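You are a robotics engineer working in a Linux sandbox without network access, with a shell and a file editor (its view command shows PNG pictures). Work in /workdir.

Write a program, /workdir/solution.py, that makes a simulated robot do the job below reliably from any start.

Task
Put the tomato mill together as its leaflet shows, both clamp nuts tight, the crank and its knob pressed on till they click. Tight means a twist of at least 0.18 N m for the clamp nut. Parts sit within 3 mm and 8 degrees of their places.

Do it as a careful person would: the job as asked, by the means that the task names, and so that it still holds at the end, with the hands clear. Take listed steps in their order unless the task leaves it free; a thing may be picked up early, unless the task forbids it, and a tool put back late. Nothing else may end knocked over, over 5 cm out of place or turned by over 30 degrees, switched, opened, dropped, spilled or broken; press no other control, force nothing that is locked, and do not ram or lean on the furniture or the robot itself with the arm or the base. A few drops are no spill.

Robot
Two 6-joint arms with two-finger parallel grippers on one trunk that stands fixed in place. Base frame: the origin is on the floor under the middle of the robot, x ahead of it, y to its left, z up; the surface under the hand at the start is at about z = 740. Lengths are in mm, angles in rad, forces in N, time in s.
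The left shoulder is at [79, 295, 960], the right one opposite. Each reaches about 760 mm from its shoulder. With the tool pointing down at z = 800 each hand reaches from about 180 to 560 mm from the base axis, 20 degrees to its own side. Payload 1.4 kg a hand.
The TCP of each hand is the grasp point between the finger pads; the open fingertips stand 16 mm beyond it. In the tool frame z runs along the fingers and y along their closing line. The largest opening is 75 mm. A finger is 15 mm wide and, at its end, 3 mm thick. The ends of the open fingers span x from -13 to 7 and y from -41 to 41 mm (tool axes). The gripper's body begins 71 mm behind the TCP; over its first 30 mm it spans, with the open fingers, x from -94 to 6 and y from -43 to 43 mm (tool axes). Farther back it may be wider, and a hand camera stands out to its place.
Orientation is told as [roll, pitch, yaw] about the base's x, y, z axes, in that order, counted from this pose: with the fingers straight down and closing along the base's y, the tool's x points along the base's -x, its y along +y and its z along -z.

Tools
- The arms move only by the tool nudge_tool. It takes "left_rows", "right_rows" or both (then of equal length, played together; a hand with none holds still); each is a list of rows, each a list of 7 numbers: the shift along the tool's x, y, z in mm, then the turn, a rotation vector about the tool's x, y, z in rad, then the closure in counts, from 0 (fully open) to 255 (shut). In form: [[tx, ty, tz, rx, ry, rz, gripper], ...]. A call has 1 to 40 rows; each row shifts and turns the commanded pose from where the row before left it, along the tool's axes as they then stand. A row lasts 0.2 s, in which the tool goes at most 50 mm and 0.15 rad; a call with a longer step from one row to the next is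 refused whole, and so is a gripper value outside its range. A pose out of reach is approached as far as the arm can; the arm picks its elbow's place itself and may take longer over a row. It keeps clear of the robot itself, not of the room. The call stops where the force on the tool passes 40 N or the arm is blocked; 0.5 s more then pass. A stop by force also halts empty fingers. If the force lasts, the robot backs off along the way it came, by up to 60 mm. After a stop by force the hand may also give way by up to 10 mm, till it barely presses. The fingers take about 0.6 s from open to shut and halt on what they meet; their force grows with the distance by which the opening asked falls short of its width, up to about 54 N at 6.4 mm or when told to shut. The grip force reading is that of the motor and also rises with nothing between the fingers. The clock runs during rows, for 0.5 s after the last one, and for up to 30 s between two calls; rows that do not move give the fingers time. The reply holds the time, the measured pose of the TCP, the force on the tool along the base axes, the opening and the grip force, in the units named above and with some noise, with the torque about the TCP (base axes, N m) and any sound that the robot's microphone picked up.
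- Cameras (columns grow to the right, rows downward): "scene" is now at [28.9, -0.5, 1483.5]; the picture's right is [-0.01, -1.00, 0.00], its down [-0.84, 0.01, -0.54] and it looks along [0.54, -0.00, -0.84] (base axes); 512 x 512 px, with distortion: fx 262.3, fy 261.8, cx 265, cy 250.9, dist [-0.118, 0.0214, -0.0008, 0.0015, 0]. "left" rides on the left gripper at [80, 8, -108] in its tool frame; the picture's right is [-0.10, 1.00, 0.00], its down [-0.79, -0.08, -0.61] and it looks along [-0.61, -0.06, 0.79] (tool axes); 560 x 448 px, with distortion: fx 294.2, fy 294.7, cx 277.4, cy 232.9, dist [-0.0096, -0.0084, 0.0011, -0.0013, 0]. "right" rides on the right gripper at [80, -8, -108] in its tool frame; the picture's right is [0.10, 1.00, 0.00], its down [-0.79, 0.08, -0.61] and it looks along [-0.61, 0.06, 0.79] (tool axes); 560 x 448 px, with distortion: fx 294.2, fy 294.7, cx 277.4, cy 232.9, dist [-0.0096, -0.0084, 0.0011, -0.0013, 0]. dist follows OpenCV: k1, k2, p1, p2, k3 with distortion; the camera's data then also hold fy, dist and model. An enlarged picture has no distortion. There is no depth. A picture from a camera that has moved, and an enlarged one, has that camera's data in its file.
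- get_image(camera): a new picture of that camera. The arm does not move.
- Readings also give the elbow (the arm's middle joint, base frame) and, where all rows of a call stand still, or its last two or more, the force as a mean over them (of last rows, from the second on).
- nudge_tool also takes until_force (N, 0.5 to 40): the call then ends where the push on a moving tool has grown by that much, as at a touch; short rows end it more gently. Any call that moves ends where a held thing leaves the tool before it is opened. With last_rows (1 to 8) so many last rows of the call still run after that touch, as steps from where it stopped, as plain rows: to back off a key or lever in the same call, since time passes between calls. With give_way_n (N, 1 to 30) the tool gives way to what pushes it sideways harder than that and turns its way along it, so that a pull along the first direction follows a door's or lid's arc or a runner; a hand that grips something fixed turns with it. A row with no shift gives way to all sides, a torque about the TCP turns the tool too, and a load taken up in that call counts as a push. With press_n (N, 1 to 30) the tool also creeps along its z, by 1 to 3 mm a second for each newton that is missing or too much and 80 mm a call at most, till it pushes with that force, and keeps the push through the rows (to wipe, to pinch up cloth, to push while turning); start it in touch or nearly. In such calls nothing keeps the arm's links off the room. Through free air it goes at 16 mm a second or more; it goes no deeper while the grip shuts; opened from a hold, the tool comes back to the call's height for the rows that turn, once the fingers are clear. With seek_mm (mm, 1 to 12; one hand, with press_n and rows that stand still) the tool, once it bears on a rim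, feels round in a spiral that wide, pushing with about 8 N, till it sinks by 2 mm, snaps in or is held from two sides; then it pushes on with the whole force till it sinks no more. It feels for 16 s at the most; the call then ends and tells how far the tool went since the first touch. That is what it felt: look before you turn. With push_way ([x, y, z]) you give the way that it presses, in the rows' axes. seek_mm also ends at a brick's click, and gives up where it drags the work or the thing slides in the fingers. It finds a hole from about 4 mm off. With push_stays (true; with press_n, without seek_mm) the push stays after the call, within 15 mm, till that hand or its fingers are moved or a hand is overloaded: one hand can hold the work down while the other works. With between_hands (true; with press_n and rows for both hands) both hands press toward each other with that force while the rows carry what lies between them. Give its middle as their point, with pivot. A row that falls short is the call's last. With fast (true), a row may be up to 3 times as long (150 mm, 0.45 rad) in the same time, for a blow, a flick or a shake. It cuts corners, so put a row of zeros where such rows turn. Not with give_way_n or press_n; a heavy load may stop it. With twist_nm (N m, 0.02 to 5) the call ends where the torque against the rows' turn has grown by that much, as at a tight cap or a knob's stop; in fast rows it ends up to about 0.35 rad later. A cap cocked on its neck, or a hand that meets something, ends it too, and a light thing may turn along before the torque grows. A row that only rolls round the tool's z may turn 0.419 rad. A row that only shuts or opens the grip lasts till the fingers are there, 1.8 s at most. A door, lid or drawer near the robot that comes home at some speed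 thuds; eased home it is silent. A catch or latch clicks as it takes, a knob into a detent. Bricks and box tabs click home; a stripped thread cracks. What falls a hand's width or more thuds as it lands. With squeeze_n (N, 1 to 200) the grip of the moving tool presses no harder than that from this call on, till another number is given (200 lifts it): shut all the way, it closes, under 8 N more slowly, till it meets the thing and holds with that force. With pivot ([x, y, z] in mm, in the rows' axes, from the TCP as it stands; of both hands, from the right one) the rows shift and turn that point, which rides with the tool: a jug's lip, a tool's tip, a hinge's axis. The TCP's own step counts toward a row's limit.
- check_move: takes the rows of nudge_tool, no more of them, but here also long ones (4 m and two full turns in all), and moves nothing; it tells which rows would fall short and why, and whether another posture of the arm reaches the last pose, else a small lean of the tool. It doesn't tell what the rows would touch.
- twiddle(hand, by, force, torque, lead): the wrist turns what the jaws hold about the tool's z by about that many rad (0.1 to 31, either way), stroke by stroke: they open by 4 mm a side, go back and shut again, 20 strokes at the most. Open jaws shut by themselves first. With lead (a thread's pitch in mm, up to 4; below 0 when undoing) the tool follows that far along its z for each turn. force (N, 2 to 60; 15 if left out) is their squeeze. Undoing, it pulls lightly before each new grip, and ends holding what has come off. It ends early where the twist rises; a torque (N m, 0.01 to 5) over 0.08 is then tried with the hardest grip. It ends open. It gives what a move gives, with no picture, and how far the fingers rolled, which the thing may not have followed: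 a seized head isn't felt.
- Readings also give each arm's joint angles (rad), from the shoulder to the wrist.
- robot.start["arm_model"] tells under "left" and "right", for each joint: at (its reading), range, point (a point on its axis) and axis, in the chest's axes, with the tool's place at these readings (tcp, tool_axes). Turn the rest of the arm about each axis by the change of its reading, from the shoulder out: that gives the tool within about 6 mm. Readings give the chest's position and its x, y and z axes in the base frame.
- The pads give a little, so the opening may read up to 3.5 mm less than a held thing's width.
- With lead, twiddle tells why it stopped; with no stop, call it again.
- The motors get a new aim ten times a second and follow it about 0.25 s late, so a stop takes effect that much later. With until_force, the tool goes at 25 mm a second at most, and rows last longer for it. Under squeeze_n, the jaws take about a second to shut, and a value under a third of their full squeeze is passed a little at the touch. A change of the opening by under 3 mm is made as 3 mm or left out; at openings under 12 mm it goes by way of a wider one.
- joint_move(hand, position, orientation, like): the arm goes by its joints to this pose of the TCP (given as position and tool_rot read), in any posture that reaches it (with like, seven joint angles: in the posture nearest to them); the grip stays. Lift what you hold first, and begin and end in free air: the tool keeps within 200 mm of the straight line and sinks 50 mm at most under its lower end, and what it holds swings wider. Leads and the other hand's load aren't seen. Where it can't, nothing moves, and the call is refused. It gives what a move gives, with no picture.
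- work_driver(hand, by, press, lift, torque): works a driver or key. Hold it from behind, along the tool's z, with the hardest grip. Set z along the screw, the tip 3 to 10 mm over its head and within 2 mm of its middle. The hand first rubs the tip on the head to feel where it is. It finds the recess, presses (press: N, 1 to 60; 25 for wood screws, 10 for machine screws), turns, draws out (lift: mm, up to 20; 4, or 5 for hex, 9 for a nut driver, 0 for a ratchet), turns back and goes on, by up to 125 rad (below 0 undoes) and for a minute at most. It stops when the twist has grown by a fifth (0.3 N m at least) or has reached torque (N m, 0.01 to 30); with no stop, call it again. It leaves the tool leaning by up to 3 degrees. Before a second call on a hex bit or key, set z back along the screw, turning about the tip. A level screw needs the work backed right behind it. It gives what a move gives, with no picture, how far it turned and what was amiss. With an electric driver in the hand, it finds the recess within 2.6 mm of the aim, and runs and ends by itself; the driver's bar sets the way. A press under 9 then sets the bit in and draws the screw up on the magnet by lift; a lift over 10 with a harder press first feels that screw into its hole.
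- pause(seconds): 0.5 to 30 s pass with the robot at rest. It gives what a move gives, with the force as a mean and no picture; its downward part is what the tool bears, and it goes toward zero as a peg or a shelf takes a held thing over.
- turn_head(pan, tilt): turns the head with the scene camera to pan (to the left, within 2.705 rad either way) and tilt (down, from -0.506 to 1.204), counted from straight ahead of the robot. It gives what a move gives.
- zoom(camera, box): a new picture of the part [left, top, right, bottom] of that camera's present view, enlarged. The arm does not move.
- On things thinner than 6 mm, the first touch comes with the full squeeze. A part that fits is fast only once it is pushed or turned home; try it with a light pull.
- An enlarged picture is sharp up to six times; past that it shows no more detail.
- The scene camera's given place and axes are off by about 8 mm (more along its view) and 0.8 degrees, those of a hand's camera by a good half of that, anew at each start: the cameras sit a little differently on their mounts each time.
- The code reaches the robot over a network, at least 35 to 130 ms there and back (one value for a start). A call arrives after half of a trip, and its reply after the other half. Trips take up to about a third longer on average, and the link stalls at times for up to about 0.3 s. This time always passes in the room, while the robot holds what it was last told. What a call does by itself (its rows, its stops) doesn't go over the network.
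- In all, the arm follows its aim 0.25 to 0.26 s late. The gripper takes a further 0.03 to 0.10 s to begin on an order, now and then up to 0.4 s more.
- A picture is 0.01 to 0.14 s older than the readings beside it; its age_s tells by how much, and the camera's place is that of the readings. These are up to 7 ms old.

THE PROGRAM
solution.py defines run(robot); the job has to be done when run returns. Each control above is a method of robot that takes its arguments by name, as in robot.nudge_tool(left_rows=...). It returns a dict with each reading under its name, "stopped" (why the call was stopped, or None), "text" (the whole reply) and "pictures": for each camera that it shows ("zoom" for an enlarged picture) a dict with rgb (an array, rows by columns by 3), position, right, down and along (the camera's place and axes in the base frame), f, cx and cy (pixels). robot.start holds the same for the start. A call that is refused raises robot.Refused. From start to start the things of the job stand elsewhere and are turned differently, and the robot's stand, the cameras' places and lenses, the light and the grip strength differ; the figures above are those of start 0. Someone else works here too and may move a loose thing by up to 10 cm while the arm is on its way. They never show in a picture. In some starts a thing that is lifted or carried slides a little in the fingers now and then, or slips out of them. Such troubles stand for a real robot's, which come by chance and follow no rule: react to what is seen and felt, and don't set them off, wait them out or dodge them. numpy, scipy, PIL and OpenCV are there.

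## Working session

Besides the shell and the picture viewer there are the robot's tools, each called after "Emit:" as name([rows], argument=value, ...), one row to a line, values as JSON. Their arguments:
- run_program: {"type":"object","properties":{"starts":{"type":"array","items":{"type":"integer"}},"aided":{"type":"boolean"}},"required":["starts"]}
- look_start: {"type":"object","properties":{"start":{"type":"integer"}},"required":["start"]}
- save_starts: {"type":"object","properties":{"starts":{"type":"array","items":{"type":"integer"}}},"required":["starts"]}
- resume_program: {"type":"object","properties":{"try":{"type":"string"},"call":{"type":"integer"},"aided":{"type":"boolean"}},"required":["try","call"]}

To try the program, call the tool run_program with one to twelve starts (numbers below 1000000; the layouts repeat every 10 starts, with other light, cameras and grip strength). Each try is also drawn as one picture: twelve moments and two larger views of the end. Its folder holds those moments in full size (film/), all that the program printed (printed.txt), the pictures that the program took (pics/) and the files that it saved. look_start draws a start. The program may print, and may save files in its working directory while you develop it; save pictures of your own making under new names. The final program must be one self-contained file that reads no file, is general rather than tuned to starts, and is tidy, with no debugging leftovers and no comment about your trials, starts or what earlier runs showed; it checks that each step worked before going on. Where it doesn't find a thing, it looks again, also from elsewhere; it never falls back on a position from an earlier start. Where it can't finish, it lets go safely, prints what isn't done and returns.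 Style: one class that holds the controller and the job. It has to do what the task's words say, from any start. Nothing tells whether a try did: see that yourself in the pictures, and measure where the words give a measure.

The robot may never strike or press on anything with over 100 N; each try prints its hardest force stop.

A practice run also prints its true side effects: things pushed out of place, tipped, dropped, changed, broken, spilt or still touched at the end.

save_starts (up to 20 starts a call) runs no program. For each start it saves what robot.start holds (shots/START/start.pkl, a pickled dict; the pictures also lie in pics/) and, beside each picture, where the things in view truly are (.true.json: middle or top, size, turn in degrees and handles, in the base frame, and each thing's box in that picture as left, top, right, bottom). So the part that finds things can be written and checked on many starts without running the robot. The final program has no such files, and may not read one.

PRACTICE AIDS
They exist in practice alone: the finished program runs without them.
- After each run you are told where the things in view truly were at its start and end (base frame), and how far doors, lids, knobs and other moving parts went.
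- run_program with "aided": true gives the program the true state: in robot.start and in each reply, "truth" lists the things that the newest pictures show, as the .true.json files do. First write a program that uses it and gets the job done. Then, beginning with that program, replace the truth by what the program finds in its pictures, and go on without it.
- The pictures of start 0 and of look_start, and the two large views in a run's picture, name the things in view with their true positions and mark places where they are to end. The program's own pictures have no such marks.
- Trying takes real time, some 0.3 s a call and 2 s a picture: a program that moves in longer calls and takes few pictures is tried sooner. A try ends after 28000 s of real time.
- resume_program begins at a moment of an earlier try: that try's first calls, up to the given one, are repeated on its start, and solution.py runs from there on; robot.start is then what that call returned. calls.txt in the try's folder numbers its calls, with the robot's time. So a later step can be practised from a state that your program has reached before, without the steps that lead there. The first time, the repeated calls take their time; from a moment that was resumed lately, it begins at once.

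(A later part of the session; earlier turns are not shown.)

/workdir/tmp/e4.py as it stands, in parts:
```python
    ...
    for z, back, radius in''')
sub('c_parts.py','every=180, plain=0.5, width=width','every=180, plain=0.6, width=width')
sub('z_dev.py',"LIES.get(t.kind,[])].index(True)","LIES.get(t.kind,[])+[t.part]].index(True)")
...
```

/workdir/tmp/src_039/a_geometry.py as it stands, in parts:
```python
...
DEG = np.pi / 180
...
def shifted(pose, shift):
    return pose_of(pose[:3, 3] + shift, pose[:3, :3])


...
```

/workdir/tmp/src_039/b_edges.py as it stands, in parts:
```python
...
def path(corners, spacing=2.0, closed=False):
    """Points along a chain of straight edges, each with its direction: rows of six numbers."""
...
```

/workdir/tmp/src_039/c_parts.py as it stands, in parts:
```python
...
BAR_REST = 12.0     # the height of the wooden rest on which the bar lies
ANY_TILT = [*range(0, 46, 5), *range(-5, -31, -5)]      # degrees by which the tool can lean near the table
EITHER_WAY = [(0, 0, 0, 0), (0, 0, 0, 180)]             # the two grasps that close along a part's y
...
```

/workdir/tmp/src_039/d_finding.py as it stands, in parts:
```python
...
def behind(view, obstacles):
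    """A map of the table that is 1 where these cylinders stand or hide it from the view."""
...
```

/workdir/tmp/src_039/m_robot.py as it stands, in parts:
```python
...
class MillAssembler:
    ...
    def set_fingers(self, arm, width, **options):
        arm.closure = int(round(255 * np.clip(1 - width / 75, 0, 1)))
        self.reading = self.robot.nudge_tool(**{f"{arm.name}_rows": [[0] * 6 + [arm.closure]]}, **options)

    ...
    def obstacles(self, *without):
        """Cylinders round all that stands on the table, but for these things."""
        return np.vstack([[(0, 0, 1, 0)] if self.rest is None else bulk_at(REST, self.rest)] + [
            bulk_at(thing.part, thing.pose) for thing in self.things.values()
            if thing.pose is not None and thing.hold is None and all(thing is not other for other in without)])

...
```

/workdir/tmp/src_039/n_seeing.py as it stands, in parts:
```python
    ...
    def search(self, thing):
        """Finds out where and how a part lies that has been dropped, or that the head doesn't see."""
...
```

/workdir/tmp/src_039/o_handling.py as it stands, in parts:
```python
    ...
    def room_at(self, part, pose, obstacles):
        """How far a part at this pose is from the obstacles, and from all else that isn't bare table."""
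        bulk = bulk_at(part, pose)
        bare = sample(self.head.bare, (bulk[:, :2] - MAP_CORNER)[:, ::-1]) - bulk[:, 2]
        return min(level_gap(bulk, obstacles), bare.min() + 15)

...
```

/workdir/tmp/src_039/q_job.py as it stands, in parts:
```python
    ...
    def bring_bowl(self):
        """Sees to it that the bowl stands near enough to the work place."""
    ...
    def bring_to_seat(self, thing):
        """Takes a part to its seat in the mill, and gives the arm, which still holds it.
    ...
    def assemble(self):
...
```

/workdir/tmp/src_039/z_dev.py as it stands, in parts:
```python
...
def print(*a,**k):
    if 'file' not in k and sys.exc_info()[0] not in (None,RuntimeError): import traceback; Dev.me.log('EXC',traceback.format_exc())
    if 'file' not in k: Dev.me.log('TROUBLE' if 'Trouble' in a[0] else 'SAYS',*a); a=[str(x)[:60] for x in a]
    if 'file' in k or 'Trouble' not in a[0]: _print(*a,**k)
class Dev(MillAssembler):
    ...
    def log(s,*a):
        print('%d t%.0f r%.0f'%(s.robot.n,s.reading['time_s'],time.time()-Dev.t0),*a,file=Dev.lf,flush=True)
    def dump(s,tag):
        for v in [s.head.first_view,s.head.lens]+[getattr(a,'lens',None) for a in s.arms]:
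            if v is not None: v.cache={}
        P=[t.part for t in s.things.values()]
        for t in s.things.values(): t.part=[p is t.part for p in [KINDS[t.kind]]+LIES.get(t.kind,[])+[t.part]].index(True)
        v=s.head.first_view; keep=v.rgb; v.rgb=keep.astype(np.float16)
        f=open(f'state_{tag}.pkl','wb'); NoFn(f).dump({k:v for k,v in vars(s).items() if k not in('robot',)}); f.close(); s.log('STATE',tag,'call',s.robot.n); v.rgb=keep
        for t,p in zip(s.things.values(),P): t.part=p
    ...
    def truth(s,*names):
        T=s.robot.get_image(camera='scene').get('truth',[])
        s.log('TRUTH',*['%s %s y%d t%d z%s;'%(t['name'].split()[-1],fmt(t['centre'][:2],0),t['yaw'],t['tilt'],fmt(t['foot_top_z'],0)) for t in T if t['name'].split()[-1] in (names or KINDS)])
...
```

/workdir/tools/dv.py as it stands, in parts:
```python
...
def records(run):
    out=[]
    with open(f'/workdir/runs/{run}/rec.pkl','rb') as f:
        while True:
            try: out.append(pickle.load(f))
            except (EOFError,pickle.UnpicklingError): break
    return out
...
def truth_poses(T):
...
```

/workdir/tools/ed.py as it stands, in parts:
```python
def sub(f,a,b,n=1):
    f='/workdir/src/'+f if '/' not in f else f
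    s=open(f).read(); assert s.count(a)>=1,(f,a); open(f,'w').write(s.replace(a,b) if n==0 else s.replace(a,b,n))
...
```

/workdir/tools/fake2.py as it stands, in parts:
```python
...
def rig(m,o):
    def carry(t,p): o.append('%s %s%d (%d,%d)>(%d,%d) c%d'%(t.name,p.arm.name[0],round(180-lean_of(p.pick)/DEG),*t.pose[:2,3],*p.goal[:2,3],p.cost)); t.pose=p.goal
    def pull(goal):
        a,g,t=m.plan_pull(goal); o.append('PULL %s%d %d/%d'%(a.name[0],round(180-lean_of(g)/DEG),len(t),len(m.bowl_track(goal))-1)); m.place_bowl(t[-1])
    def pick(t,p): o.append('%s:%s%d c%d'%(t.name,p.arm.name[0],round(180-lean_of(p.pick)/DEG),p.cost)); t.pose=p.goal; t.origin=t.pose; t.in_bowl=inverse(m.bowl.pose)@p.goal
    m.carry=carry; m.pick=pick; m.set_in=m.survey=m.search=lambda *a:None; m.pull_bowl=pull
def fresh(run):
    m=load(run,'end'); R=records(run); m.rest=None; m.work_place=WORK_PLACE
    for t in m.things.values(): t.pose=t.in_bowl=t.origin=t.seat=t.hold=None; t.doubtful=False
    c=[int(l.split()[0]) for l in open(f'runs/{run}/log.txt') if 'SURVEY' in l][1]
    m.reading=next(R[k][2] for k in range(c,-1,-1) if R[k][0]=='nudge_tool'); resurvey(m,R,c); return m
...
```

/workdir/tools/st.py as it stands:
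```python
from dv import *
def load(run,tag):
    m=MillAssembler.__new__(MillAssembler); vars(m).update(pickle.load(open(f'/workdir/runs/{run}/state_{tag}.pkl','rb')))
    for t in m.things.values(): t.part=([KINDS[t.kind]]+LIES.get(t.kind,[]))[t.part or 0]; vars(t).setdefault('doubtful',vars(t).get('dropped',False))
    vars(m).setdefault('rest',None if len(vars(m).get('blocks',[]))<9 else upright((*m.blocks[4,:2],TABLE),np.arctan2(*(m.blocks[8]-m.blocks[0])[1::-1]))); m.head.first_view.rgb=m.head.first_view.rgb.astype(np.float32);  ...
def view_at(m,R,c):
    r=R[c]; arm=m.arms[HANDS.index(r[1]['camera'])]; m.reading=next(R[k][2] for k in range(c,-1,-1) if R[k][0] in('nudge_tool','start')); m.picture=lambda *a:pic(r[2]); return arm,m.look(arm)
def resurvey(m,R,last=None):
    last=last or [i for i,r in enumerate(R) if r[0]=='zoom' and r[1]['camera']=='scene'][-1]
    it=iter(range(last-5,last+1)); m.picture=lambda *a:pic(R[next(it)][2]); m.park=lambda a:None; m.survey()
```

View /workdir/runs/039_start101/film.png

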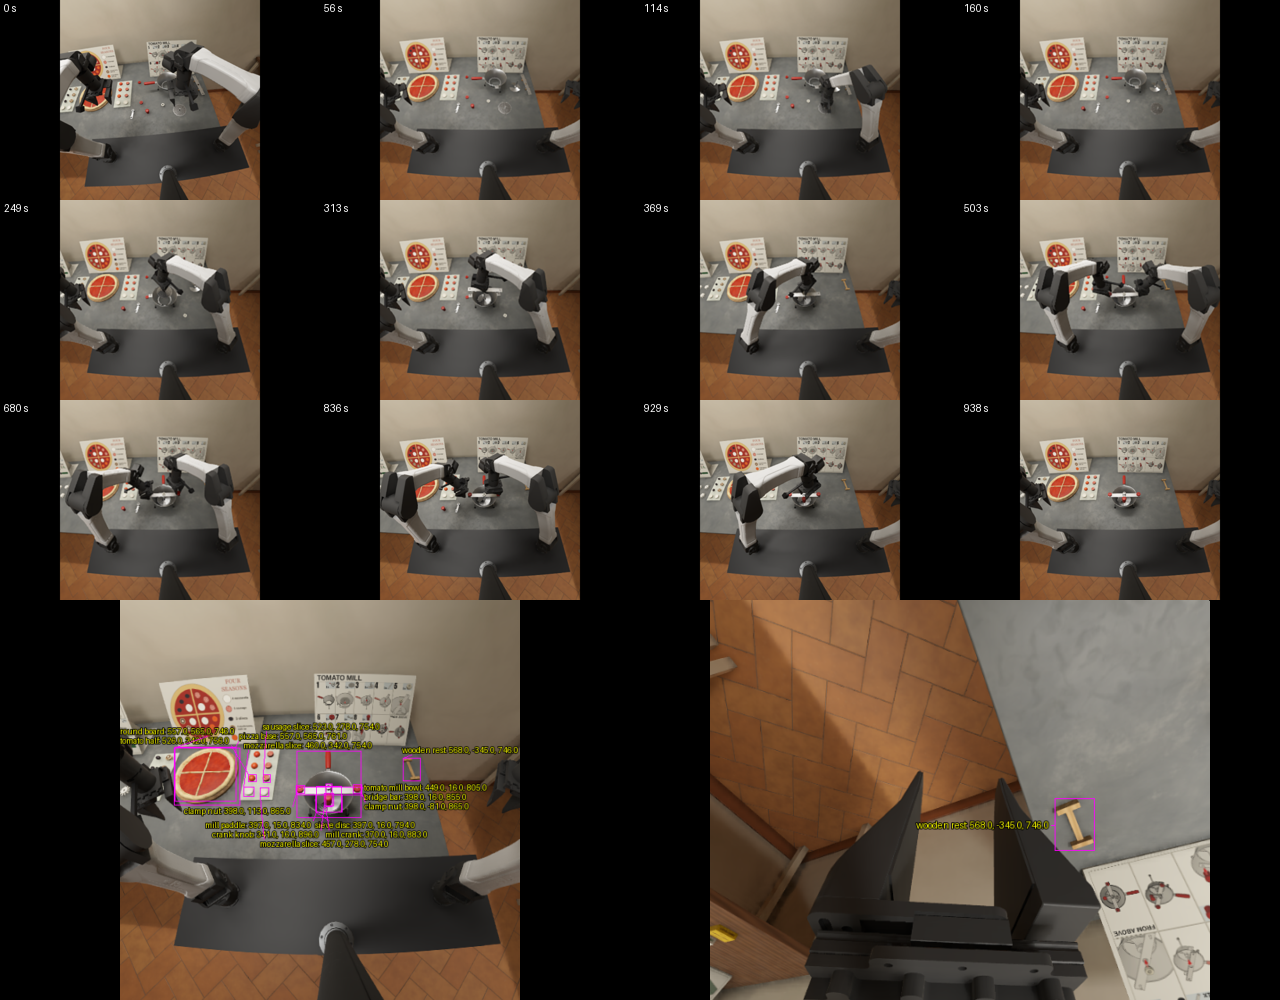

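```bash
cd /workdir && tools/l 039_start103 114 127 | sed -E 's/TRUTH.*(disc[^;]*;).*/TRUTH \1/; s/ F \[.* w / w /' | cut -c1-150; for r in 023 027 030 032 033 039; do grep -h "TROUBLE" runs/$r*/log.txt | cut -d' ' -f6- | sed -E 's/.*left the tool.*/SLIP/' | cut -c1-50 | sort | uniq -c | tr '\n' ';' | tr -s ' '; echo; done
```

```text
114 t233 fit track_mill [400.0 4.4 740.7] y0.3 l0.0 share 0.50 n399
114 t233 PULL to [400.0 4.4 740.7] y-88.0 l0.0
114 t233 PICK disc right [282.1 -158.8 740.0] y90.0 l0.0 tool [281.8 -159.1 765.5] y50.0 l5.0 goal [400.0 4.4 783.7] y92.0 l0.0 cost 14.9
115 t238 mv20 l [250.0 448.0 997.7] y29.7 l0.3 lag [0.0 2.0 2.3] w 50.6 
116 t239 grip r [250.1 -450.5 998.8] y-29.9 l0.2 lag [-0.3 0.4 0.5] w 33.8 
117 t242 mv14 r [282.7 -158.8 821.6] y49.4 l5.3 lag [-0.9 -0.4 -2.1] w 33.8 
118 t242 learn (32, 0.05, '[0.42 -0.09 0.29 0.02 0.02 -0.16]')
118 t242 fit disc [281.5 -158.9 740.0] y90.0 l0.0 share 0.61 n154
119 t244 mv4 r [281.4 -158.2 786.2] y50.2 l4.8 lag [-1.0 -1.3 -2.6] w 33.8 
120 t245 mv3 r [280.6 -159.3 767.0] y50.5 l5.4 lag [-0.3 -1.2 -2.6] w 33.8 
121 t246 mv1 r [279.1 -160.1 764.1] y50.1 l4.6 lag [1.8 -0.3 -1.0] w 33.8 
122 t247 mv1 r [283.1 -159.0 765.2] y49.9 l4.9 lag [-0.2 -0.6 -0.9] w 33.8 
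123 t248 mv1 r [281.8 -158.3 765.1] y50.1 l5.0 lag [-0.5 -1.4 -0.5] w 33.8 
124 t248 mv1 r [280.3 -159.8 764.6] y50.1 l4.9 lag [0.5 -0.6 0.4] w 33.8 
125 t249 grip r [279.7 -160.4 764.4] y50.1 l4.7 lag [1.1 -0.1 0.6] w 0.0 
125 t249 TROUBLE Trouble: the fingers missed the disc.
126 t249 TRUTH disc [268 -239] y-89 t0 z[740 763];
126 t249 STATE rec126 call 126
127 t250 mv1 r [279.7 -160.0 764.2] y50.1 l4.8 lag [-0.0 -0.4 0.1] w 0.0 

 4 SLIP; 10 the bowl isn't where it was.; 2 the bush won't go down to its seat.; 2 the crank doesn't sit in the fingers as it should.; 1 the disc isn't where it was.; 1 the nut isn't where it was.; 5 there is no way to bring the crank within reach.;
 1 SLIP; 7 the crank isn't to be found.; 1 the fingers missed the disc.; 2 the fingers missed the paddle.; 1 the left hand can't reach [ 292. 160. 1030.].; 1 there is no way to bring the disc within reach.;
 43 SLIP; 1 the bowl isn't where it was.; 1 the crank isn't where it was.; 1 the disc isn't where it was.; 2 the fingers missed the nut.; 23 there is no way to get at the bar.;
 56 SLIP; 6 the bar isn't to be found.; 6 the crank stays hemmed in.; 3 the disc stays hemmed in.; 2 the fingers missed the crank.; 1 the nut isn't where it was.;
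 1 SLIP; 1 the bush isn't where it was.; 1 the disc isn't where it was.; 1 the fingers missed the disc.; 1 the nut isn't where it was.; 1 the paddle isn't where it was.;
```

```bash
cd /workdir && cat > tmp/w8.py <<'E'
import glob,re,numpy as np
for f in sorted(glob.glob('runs/0[23]*/log.txt')):
    L=open(f).readlines()
    for i,l in enumerate(L):
        m=re.search(r"Trouble: the (?:fingers missed the (\w+)|(\w+) isn't where it was)",l)
        if m and (k:=m.group(1) or m.group(2))!='bowl':
            p=next(x for x in L[i::-1] if ' PICK ' in x); a=np.array(re.search(r'\[(\S+) (\S+)',p).groups(),float)
            s=next((x for x in L[i:] if ' SURVEY ' in x),'')
            B=[np.array(g,float) for g in re.findall(k+r'(?: \d)? \[(\S+) (\S+)',s)]
            if B: b=min(B,key=lambda b:np.linalg.norm(b-a)); print(f[5:-8],k,a.round(),(b-a).round(),round(np.linalg.norm(b-a)),end='; ')
E
python3 tmp/w8.py
cat > tmp/w9.py <<'E'
import sys,copy; sys.path.insert(0,'tools')
from fake2 import *
rng=np.random.default_rng(0)
for run in sys.argv[1:]:
    m=fresh(run); o=[]; rig(m,o); m.bring_bowl(); bad=[]; n=0; t0=time.time()
    R=records(run); first=m.head.bare
    m.head.bare=cv2.distanceTransform(((first>0)|(cv2.dilate(behind(m.head.first_view,np.array([(570,m0,130,850) for m0 in [truth_poses(R[0][2]['truth'])[0][1][1,3]]])),np.ones((9,9)))>0)).astype(np.uint8),cv2.DIST_L2,3)
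    for t in m.parts:
        keep={k:dict(vars(x)) for k,x in m.things.items()}; wp=m.work_place
        for a in np.arange(8)*45*DEG+rng.uniform(0,1) if t.kind!='bar' else ():
            pose=shifted(t.pose,rng.uniform(50,95)*np.array([np.cos(a),np.sin(a),0]))
            if m.room_at(t.part,pose,np.vstack([m.obstacles(t),(*m.bowl.pose[:2,3],88,0)]))<10: continue
            t.pose=pose; n+=1
            try: m.bring_to_seat(t)
            except RuntimeError as e: bad.append('%s(%d,%d)%s'%(t.kind,*pose[:2,3],'G' if 'get at' in str(e) else 'A' if 'aside' in str(e) else str(e)[:20]))
            for k,x in m.things.items(): vars(x).update(keep[k])
            m.work_place=wp
        m.bring_to_seat(t)
    print(run,'%.0fs'%(time.time()-t0),n,bad,flush=True)
E
export OMP_NUM_THREADS=1 OPENBLAS_NUM_THREADS=1; (timeout 560 python3 tmp/w9.py 039_start10{0,1,2,3,4} > tmp/o1 2>&1 & timeout 560 python3 tmp/w9.py 039_start10{5,6,7,8,9} > tmp/o2 2>&1; wait); echo; cat tmp/o1 tmp/o2
```

```text
027_start42 disc [ 393. -286.] [80. 47.] 93; 027_start45 nut [ 261. -143.] [-32. -82.] 88; 030_start75 disc [ 495. -155.] [27. 53.] 59; 030_start77 paddle [ 595. -134.] [-11.  56.] 57; 030_start78 paddle [ 651. -209.] [-39.  36.] 53; 032_start73 crank [585. 195.] [  75. -176.] 192; 032_start81 disc [ 320. -298.] [ 65. -28.] 71; 032_start82 nut [308. -78.] [-82.  -9.] 83; 032_start85 nut [424. -26.] [84. 41.] 93; 033_start93 crank [380. 322.] [29. 52.] 59; 033_start94 nut [339. -10.] [ 43. -46.] 63; 033_start94 crank [510. 260.] [ 146. -246.] 286; 039_start103 disc [ 282. -159.] [-21. -84.] 87; 039_start104 bush [368. 128.] [-63. -28.] 69; 039_start107 disc [ 464. -143.] [-70. -19.] 72; 039_start108 nut [ 378. -112.] [-26.  81.] 85; 039_start109 paddle [ 522. -210.] [-2. 55.] 55; 
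039_start100 58s 43 []
039_start101 37s 39 ['bush(200,-116)G', 'nut(702,219)G', 'nut(705,118)G', 'nut(745,169)G']
039_start102 55s 36 []
039_start103 26s 34 []
039_start104 29s 39 []
039_start105 66s 38 ['paddle(687,-74)G']
039_start106 44s 35 []
039_start107 33s 30 ['nut(727,328)G']
039_start108 17s 43 ['paddle(711,-261)G']
039_start109 32s 37 []
```

```bash
cd /workdir && python3 - <<'E'
import sys; sys.path.insert(0,'tools')
from ed import *
sub('c_parts.py',"ANY_TILT = [*range(0, 46, 5),","ANY_TILT = [*range(0, 56, 5),")
E
cat > exp/over.py <<'E'
import traceback
ATTEMPTS=3
class Over(Dev):
    todo={'disc':1,'paddle':1,'bar':1,'crank':1}
    armed=False
    def set_in(s,arm):
        t=arm.held
        if Over.todo.get(t.kind): Over.todo[t.kind]-=1; Over.armed=True
        super().set_in(arm)
    def send(s,arm,postures,**o):
        if not (Over.armed and arm.held): return super().send(arm,postures,**o)
        Over.armed=False; k=int(Over.rng.integers(2,8)); real=s.robot.nudge_tool; key=arm.name+'_rows'; w=arm.held.part.width
        def cut(**kw):
            rows=kw[key]
            for r in rows[-k:]: r[6]=int(255*(1-(w+6)/75))
            return real(**{key:rows})
        s.robot.nudge_tool=cut
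        try: super().send(arm,postures,**o)
        finally: del s.robot.nudge_tool
        s.log('DROP',k); s.set_fingers(arm,0); raise RuntimeError('the held thing left the tool')
    def fit(s,t):
        if t.kind in('nut','knob') or not any(Over.todo.values()) and t.origin is None: t.done=True
        super().fit(t)
def run(robot):
    m=Over(robot); Over.rng=np.random.default_rng(int(robot.start['left_position'][0]*10))
    if Over.rng.random()<0.55: Over.todo.update(disc=0,paddle=0)
    try: m.assemble()
    except Exception: m.log(traceback.format_exc()); print('EXC',traceback.format_exc()[-90:])
    m.truth(); m.dump('end')
E
./build.sh exp/over.py
```

```text
2078 solution.py
```

Emit:
run_program(starts=[112,113,114,115,116,117,118,119], aided=true)

```text
start 112: the program ran to its end; ended at 852 s after 394 calls; force stops 0; side effects: none; picture: runs/040_start112/film.png
truly, at the start (base frame, mm): tomato mill bowl middle [588.0, -84.0, 805.0], turned -86.0 degrees; sieve disc middle [398.0, -288.0, 751.0], turned 98.0 degrees; mill paddle middle [599.0, -290.0, 789.0], turned -1.0 degrees; bridge bar middle [541.0, -385.0, 754.0], turned -1.0 degrees; bearing bush middle [378.0, -44.0, 748.0], turned 45.0 degrees; clamp nut middle [309.0, -75.0, 747.0], turned 28.0 degrees; clamp nut middle [475.0, 127.0, 747.0], turned 161.0 degrees; mill crank middle [618.0, 132.0, 753.0], turned -30.0 degrees; crank knob middle [374.0, 198.0, 760.0], turned 27.0 degrees; mozzarella slice middle [460.0, 292.0, 754.0], turned 90.0 degrees; mozzarella slice middle [457.0, 228.0, 754.0], turned -90.0 degrees; tomato half middle [526.0, 292.0, 756.0], turned 127.0 degrees; sausage slice middle [523.0, 228.0, 754.0], turned -53.0 degrees; prep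 board middle [557.0, 260.0, 744.0], turned -90.0 degrees; tomato half middle [592.0, 292.0, 756.0], turned 164.0 degrees; sausage slice middle [589.0, 228.0, 754.0], turned -16.0 degrees
truly, at the end (base frame, mm): tomato mill bowl middle [458.0, 1.0, 805.0], turned -178.0 degrees; sieve disc middle [406.0, 0.0, 794.0], turned 141.0 degrees; mill paddle middle [406.0, 0.0, 834.0], turned 2.0 degrees; bridge bar middle [406.0, 0.0, 855.0], turned 92.0 degrees; bearing bush middle [406.0, 0.0, 858.0], turned 47.0 degrees; clamp nut middle [283.0, -179.0, 747.0], turned 29.0 degrees; clamp nut middle [475.0, 127.0, 747.0], turned 161.0 degrees; mill crank middle [404.0, 68.0, 871.0], turned -167.0 degrees; crank knob middle [374.0, 198.0, 760.0], turned 27.0 degrees; mozzarella slice middle [460.0, 292.0, 754.0], turned 90.0 degrees; mozzarella slice middle [457.0, 228.0, 754.0], turned -90.0 degrees; wooden rest middle [541.0, -385.0, 746.0], turned -1.0 degrees; pizza base middle [557.0, 515.0, 761.0], turned -90.0 degrees; tomato half middle [526.0, 292.0, 756.0], turned 127.0 degrees; round board middle [557.0, 515.0, 746.0], turned 90.0 degrees; sausage slice middle [523.0, 228.0, 754.0], turned -53.0 degrees
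Not fitted: crank, knob.

start 113: the program ran to its end; ended at 860 s after 361 calls; force stops 0; side effects: none; picture: runs/040_start113/film.png
truly, at the start (base frame, mm): tomato mill bowl middle [582.0, 24.0, 805.0], turned -90.0 degrees; sieve disc middle [356.0, -114.0, 751.0], turned -100.0 degrees; mill paddle middle [651.0, -195.0, 789.0], turned 110.0 degrees; bridge bar middle [456.0, -231.0, 754.0], turned -6.0 degrees; bearing bush middle [392.0, 41.0, 748.0], turned 104.0 degrees; clamp nut middle [420.0, -17.0, 747.0], turned 80.0 degrees; clamp nut middle [503.0, 220.0, 747.0], turned -34.0 degrees; mill crank middle [579.0, 225.0, 753.0], turned -80.0 degrees; crank knob middle [410.0, 213.0, 760.0], turned 64.0 degrees; wooden rest middle [456.0, -231.0, 746.0], turned -6.0 degrees; mozzarella slice middle [507.0, 328.0, 754.0], turned -90.0 degrees; mozzarella slice middle [510.0, 392.0, 754.0], turned 90.0 degrees
truly, at the end (base frame, mm): tomato mill bowl middle [449.0, 11.0, 805.0], turned -177.0 degrees; sieve disc middle [399.0, 10.0, 794.0], turned -49.0 degrees; mill paddle middle [398.0, 10.0, 834.0], turned -177.0 degrees; bridge bar middle [399.0, -48.0, 844.0], turned 71.0 degrees; bearing bush middle [319.0, 181.0, 748.0], turned 174.0 degrees; clamp nut middle [284.0, -176.0, 747.0], turned -10.0 degrees; clamp nut middle [503.0, 220.0, 747.0], turned -34.0 degrees; mill crank middle [579.0, 225.0, 753.0], turned -80.0 degrees; crank knob middle [410.0, 213.0, 760.0], turned 64.0 degrees; mozzarella slice middle [510.0, 392.0, 754.0], turned 90.0 degrees; mozzarella slice middle [507.0, 328.0, 754.0], turned -90.0 degrees; wooden rest middle [456.0, -231.0, 746.0], turned -6.0 degrees; tomato half middle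 [576.0, 392.0, 756.0], turned 127.0 degrees; sausage slice middle [573.0, 328.0, 754.0], turned -53.0 degrees; prep board middle [607.0, 360.0, 744.0], turned -90.0 degrees
Not fitted: bar, bush, nut 1, nut 2, crank, knob.

start 114: the program ran to its end; ended at 586 s after 260 calls; force stops 0; side effects: none; picture: runs/040_start114/film.png
truly, at the start (base frame, mm): tomato mill bowl middle [513.0, 34.0, 805.0], turned -88.0 degrees; sieve disc middle [336.0, -206.0, 751.0], turned 138.0 degrees; mill paddle middle [559.0, -204.0, 789.0], turned 93.0 degrees; bridge bar middle [625.0, -310.0, 754.0], turned 11.0 degrees; bearing bush middle [362.0, 132.0, 748.0], turned 27.0 degrees; clamp nut middle [261.0, 101.0, 747.0], turned 179.0 degrees; clamp nut middle [329.0, -12.0, 747.0], turned 25.0 degrees; mill crank middle [530.0, 234.0, 753.0], turned 95.0 degrees; crank knob middle [425.0, 242.0, 760.0], turned 149.0 degrees; mozzarella slice middle [457.0, 328.0, 754.0], turned -90.0 degrees; sausage slice middle [523.0, 328.0, 754.0], turned -53.0 degrees; mozzarella slice middle [460.0, 392.0, 754.0], turned 90.0 degrees; tomato half middle [526.0, 392.0, 756.0], turned 127.0 degrees; prep board middle [557.0, 360.0, 744.0], turned -90.0 degrees
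truly, at the end (base frame, mm): tomato mill bowl middle [436.0, 8.0, 805.0], turned -178.0 degrees; sieve disc middle [386.0, 6.0, 794.0], turned 165.0 degrees; mill paddle middle [602.0, -183.0, 763.0], turned 39.0 degrees; bridge bar middle [625.0, -310.0, 754.0], turned 11.0 degrees; bearing bush middle [327.0, 299.0, 748.0], turned 58.0 degrees; clamp nut middle [261.0, 101.0, 747.0], turned 179.0 degrees; clamp nut middle [287.0, 200.0, 747.0], turned 95.0 degrees; mill crank middle [530.0, 234.0, 753.0], turned 95.0 degrees; crank knob middle [425.0, 242.0, 760.0], turned 149.0 degrees; mozzarella slice middle [460.0, 392.0, 754.0], turned 90.0 degrees; mozzarella slice middle [457.0, 328.0, 754.0], turned -90.0 degrees; tomato half middle [526.0, 392.0, 756.0], turned 127.0 degrees; sausage slice middle [523.0, 328.0, 754.0], turned -53.0 degrees; prep board middle [557.0, 360.0, 744.0], turned -90.0 degrees; tomato half middle [592.0, 392.0, 756.0], turned 164.0 degrees; pizza base middle [557.0, 615.0, 761.0], turned -90.0 degrees
Not fitted: paddle, bar, bush, nut 1, nut 2, crank, knob.

start 115: the program ran to its end; ended at 714 s after 285 calls; force stops 0; side effects: none; picture: runs/040_start115/film.png
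truly, at the start (base frame, mm): tomato mill bowl middle [582.0, 74.0, 805.0], turned -90.0 degrees; sieve disc middle [497.0, -145.0, 751.0], turned -3.0 degrees; mill paddle middle [642.0, -142.0, 789.0], turned 105.0 degrees; bridge bar middle [528.0, -260.0, 754.0], turned 12.0 degrees; bearing bush middle [326.0, 221.0, 748.0], turned 157.0 degrees; clamp nut middle [426.0, -23.0, 747.0], turned -63.0 degrees; clamp nut middle [554.0, 261.0, 747.0], turned 21.0 degrees; mill crank middle [321.0, 142.0, 753.0], turned 41.0 degrees; crank knob middle [435.0, 239.0, 760.0], turned 33.0 degrees; wooden rest middle [528.0, -260.0, 746.0], turned 12.0 degrees; mozzarella slice middle [507.0, 378.0, 754.0], turned -90.0 degrees; mozzarella slice middle [510.0, 442.0, 754.0], turned 90.0 degrees; sausage slice middle [573.0, 378.0, 754.0], turned -53.0 degrees; tomato half middle [576.0, 442.0, 756.0], turned 127.0 degrees; prep board middle [607.0, 410.0, 744.0], turned -90.0 degrees
truly, at the end (base frame, mm): tomato mill bowl middle [450.0, 13.0, 805.0], turned -177.0 degrees; sieve disc middle [400.0, 11.0, 794.0], turned 20.0 degrees; mill paddle middle [401.0, 12.0, 834.0], turned -176.0 degrees; bridge bar middle [424.0, -10.0, 854.0], turned 92.0 degrees; bearing bush middle [326.0, 221.0, 748.0], turned 157.0 degrees; clamp nut middle [364.0, -215.0, 747.0], turned -83.0 degrees; clamp nut middle [554.0, 261.0, 747.0], turned 21.0 degrees; mill crank middle [321.0, 142.0, 753.0], turned 41.0 degrees; crank knob middle [435.0, 239.0, 760.0], turned 33.0 degrees; mozzarella slice middle [510.0, 442.0, 754.0], turned 90.0 degrees; mozzarella slice middle [507.0, 378.0, 754.0], turned -90.0 degrees; tomato half middle [576.0, 442.0, 756.0], turned 127.0 degrees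; sausage slice middle [573.0, 378.0, 754.0], turned -53.0 degrees; wooden rest middle [528.0, -260.0, 746.0], turned 12.0 degrees; prep board middle [607.0, 410.0, 744.0], turned -90.0 degrees
Not fitted: bar, bush, nut 1, nut 2, crank, knob.

start 116: the program ran to its end; ended at 744 s after 296 calls; force stops 0; side effects: none; picture: runs/040_start116/film.png
truly, at the start (base frame, mm): tomato mill bowl middle [561.0, -27.0, 805.0], turned -91.0 degrees; sieve disc middle [321.0, -267.0, 751.0], turned 54.0 degrees; mill paddle middle [579.0, -245.0, 789.0], turned -15.0 degrees; bridge bar middle [554.0, -357.0, 754.0], turned 7.0 degrees; bearing bush middle [374.0, -96.0, 748.0], turned 47.0 degrees; clamp nut middle [433.0, 182.0, 747.0], turned -14.0 degrees; clamp nut middle [331.0, 168.0, 747.0], turned 14.0 degrees; mill crank middle [549.0, 189.0, 753.0], turned 138.0 degrees; crank knob middle [361.0, 38.0, 760.0], turned -49.0 degrees; mozzarella slice middle [457.0, 278.0, 754.0], turned -90.0 degrees; mozzarella slice middle [460.0, 342.0, 754.0], turned 90.0 degrees; sausage slice middle [523.0, 278.0, 754.0], turned -53.0 degrees; tomato half middle [526.0, 342.0, 756.0], turned 127.0 degrees; prep board middle [557.0, 310.0, 744.0], turned -90.0 degrees; sausage slice middle [589.0, 278.0, 754.0], turned -16.0 degrees; tomato half middle [592.0, 342.0, 756.0], turned 164.0 degrees
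truly, at the end (base frame, mm): tomato mill bowl middle [448.0, 8.0, 805.0], turned -177.0 degrees; sieve disc middle [397.0, 6.0, 794.0], turned 87.0 degrees; mill paddle middle [397.0, 6.0, 834.0], turned 9.0 degrees; bridge bar middle [439.0, -41.0, 854.0], turned 78.0 degrees; bearing bush middle [437.0, -217.0, 748.0], turned -52.0 degrees; clamp nut middle [433.0, 182.0, 747.0], turned -14.0 degrees; clamp nut middle [331.0, 168.0, 747.0], turned 14.0 degrees; mill crank middle [549.0, 189.0, 753.0], turned 138.0 degrees; crank knob middle [336.0, 262.0, 760.0], turned -19.0 degrees; mozzarella slice middle [460.0, 342.0, 754.0], turned 90.0 degrees; mozzarella slice middle [457.0, 278.0, 754.0], turned -90.0 degrees; tomato half middle [526.0, 342.0, 756.0], turned 127.0 degrees; wooden rest middle [554.0, -356.0, 746.0], turned 7.0 degrees; pizza base middle [557.0, 565.0, 761.0], turned -90.0 degrees; sausage slice middle [523.0, 278.0, 754.0], turned -53.0 degrees; round board middle [557.0, 565.0, 746.0], turned 90.0 degrees
Not fitted: bar, bush, nut 1, nut 2, crank, knob.

start 117: the program ran to its end; ended at 518 s after 244 calls; force stops 0; side effects: none; picture: runs/040_start117/film.png
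truly, at the start (base frame, mm): tomato mill bowl middle [532.0, 74.0, 805.0], turned -90.0 degrees; sieve disc middle [460.0, -149.0, 751.0], turned 1.0 degrees; mill paddle middle [594.0, -140.0, 789.0], turned 94.0 degrees; bridge bar middle [503.0, -265.0, 754.0], turned -6.0 degrees; bearing bush middle [330.0, 104.0, 748.0], turned -74.0 degrees; clamp nut middle [645.0, 276.0, 747.0], turned -99.0 degrees; clamp nut middle [575.0, 254.0, 747.0], turned 171.0 degrees; mill crank middle [464.0, 294.0, 753.0], turned -28.0 degrees; crank knob middle [375.0, 231.0, 760.0], turned 8.0 degrees; wooden rest middle [503.0, -265.0, 746.0], turned -6.0 degrees; mozzarella slice middle [457.0, 378.0, 754.0], turned -90.0 degrees; mozzarella slice middle [460.0, 442.0, 754.0], turned 90.0 degrees; sausage slice middle [523.0, 378.0, 754.0], turned -53.0 degrees; tomato half middle [526.0, 442.0, 756.0], turned 127.0 degrees; prep board middle [557.0, 410.0, 744.0], turned -90.0 degrees; sausage slice middle [589.0, 378.0, 754.0], turned -16.0 degrees
truly, at the end (base frame, mm): tomato mill bowl middle [448.0, 10.0, 805.0], turned -178.0 degrees; sieve disc middle [397.0, 9.0, 794.0], turned -3.0 degrees; mill paddle middle [396.0, 19.0, 814.0], turned -84.0 degrees; bridge bar middle [503.0, -265.0, 754.0], turned -6.0 degrees; bearing bush middle [280.0, 239.0, 748.0], turned -74.0 degrees; clamp nut middle [645.0, 276.0, 747.0], turned -99.0 degrees; clamp nut middle [575.0, 254.0, 747.0], turned 171.0 degrees; mill crank middle [464.0, 294.0, 753.0], turned -28.0 degrees; crank knob middle [375.0, 231.0, 760.0], turned 8.0 degrees; mozzarella slice middle [460.0, 442.0, 754.0], turned 90.0 degrees; mozzarella slice middle [457.0, 378.0, 754.0], turned -90.0 degrees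; tomato half middle [526.0, 442.0, 756.0], turned 127.0 degrees; sausage slice middle [523.0, 378.0, 754.0], turned -53.0 degrees; wooden rest middle [503.0, -265.0, 746.0], turned -6.0 degrees; prep board middle [557.0, 410.0, 744.0], turned -90.0 degrees; tomato half middle [592.0, 442.0, 756.0], turned 164.0 degrees
Not fitted: paddle, bar, bush, nut 1, nut 2, crank, knob.

start 118: the program ran to its end; ended at 751 s after 311 calls; force stops 0; side effects: none; picture: runs/040_start118/film.png
truly, at the start (base frame, mm): tomato mill bowl middle [546.0, 24.0, 805.0], turned -98.0 degrees; sieve disc middle [305.0, -207.0, 751.0], turned 6.0 degrees; mill paddle middle [651.0, -219.0, 789.0], turned -1.0 degrees; bridge bar middle [500.0, -315.0, 754.0], turned -10.0 degrees; bearing bush middle [367.0, 46.0, 748.0], turned 6.0 degrees; clamp nut middle [349.0, 98.0, 747.0], turned 57.0 degrees; clamp nut middle [382.0, -113.0, 747.0], turned -53.0 degrees; mill crank middle [603.0, 228.0, 753.0], turned -39.0 degrees; crank knob middle [269.0, 97.0, 760.0], turned -65.0 degrees; wooden rest middle [500.0, -315.0, 746.0], turned -10.0 degrees; mozzarella slice middle [457.0, 328.0, 754.0], turned -90.0 degrees; sausage slice middle [523.0, 328.0, 754.0], turned -53.0 degrees
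truly, at the end (base frame, mm): tomato mill bowl middle [455.0, -3.0, 805.0], turned -178.0 degrees; sieve disc middle [406.0, -4.0, 794.0], turned 8.0 degrees; mill paddle middle [406.0, -4.0, 834.0], turned 3.0 degrees; bridge bar middle [437.0, -13.0, 852.0], turned 92.0 degrees; bearing bush middle [340.0, 297.0, 748.0], turned 107.0 degrees; clamp nut middle [339.0, 198.0, 747.0], turned 98.0 degrees; clamp nut middle [419.0, -203.0, 747.0], turned -2.0 degrees; mill crank middle [603.0, 228.0, 753.0], turned -39.0 degrees; crank knob middle [269.0, 97.0, 760.0], turned -65.0 degrees; mozzarella slice middle [460.0, 392.0, 754.0], turned 90.0 degrees; mozzarella slice middle [457.0, 328.0, 754.0], turned -90.0 degrees; tomato half middle [526.0, 392.0, 756.0], turned 127.0 degrees; wooden rest middle [500.0, -315.0, 746.0], turned -10.0 degrees; sausage slice middle [523.0, 328.0, 754.0], turned -53.0 degrees; prep board middle [557.0, 360.0, 744.0], turned -90.0 degrees; tomato half middle [592.0, 392.0, 756.0], turned 164.0 degrees
Not fitted: bar, bush, nut 1, nut 2, crank, knob.

start 119: the program ran to its end; ended at 604 s after 258 calls; force stops 0; side effects: none; picture: runs/040_start119/film.png
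truly, at the start (base frame, mm): tomato mill bowl middle [532.0, 24.0, 805.0], turned -90.0 degrees; sieve disc middle [343.0, -8.0, 751.0], turned -178.0 degrees; mill paddle middle [525.0, -206.0, 789.0], turned -8.0 degrees; bridge bar middle [496.0, -324.0, 754.0], turned -3.0 degrees; bearing bush middle [388.0, 170.0, 748.0], turned -128.0 degrees; clamp nut middle [624.0, 254.0, 747.0], turned 15.0 degrees; clamp nut middle [339.0, 222.0, 747.0], turned -80.0 degrees; mill crank middle [463.0, 213.0, 753.0], turned -29.0 degrees; crank knob middle [622.0, -160.0, 760.0], turned -121.0 degrees; mozzarella slice middle [457.0, 328.0, 754.0], turned -90.0 degrees; sausage slice middle [523.0, 328.0, 754.0], turned -53.0 degrees; mozzarella slice middle [460.0, 392.0, 754.0], turned 90.0 degrees; tomato half middle [526.0, 392.0, 756.0], turned 127.0 degrees; wooden rest middle [496.0, -324.0, 746.0], turned -3.0 degrees; prep board middle [557.0, 360.0, 744.0], turned -90.0 degrees; sausage slice middle [589.0, 328.0, 754.0], turned -16.0 degrees
truly, at the end (base frame, mm): tomato mill bowl middle [454.0, 5.0, 805.0], turned -178.0 degrees; sieve disc middle [403.0, 3.0, 794.0], turned 144.0 degrees; mill paddle middle [403.0, 3.0, 834.0], turned 2.0 degrees; bridge bar middle [449.0, -59.0, 854.0], turned 72.0 degrees; bearing bush middle [388.0, 170.0, 748.0], turned -128.0 degrees; clamp nut middle [624.0, 254.0, 747.0], turned 15.0 degrees; clamp nut middle [339.0, 222.0, 747.0], turned -80.0 degrees; mill crank middle [463.0, 213.0, 753.0], turned -29.0 degrees; crank knob middle [622.0, -160.0, 760.0], turned -121.0 degrees; mozzarella slice middle [460.0, 392.0, 754.0], turned 90.0 degrees; mozzarella slice middle [457.0, 328.0, 754.0], turned -90.0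 degrees; tomato half middle [526.0, 392.0, 756.0], turned 127.0 degrees; wooden rest middle [496.0, -324.0, 746.0], turned -3.0 degrees; sausage slice middle [523.0, 328.0, 754.0], turned -53.0 degrees; prep board middle [557.0, 360.0, 744.0], turned -90.0 degrees; tomato half middle [592.0, 392.0, 756.0], turned 164.0 degrees
Not fitted: bar, bush, nut 1, nut 2, crank, knob.
```

```bash
cd /workdir && ls && wc -l src/* && cat build.sh
```

```text
__pycache__
build.sh
exp
pics
runs
shots
solution.py
src
start0
tmp
tools
   251 src/a_geometry.py
   201 src/b_edges.py
   176 src/c_parts.py
   101 src/d_finding.py
   125 src/e_calibration.py
   106 src/f_planning.py
   175 src/m_robot.py
   222 src/n_seeing.py
   223 src/o_handling.py
   211 src/p_fitting.py
   151 src/q_job.py
   107 src/z_dev.py
  2049 total
#!/bin/sh
# ./build.sh            -> final solution.py ; ./build.sh exp/x.py -> dev build
cd /workdir
if [ -z "$1" ]; then cat src/[a-y]_*.py > solution.py; else cat src/[a-y]_*.py src/z_dev.py "$@" > solution.py; fi
python3 -m py_compile solution.py && wc -l solution.py
```

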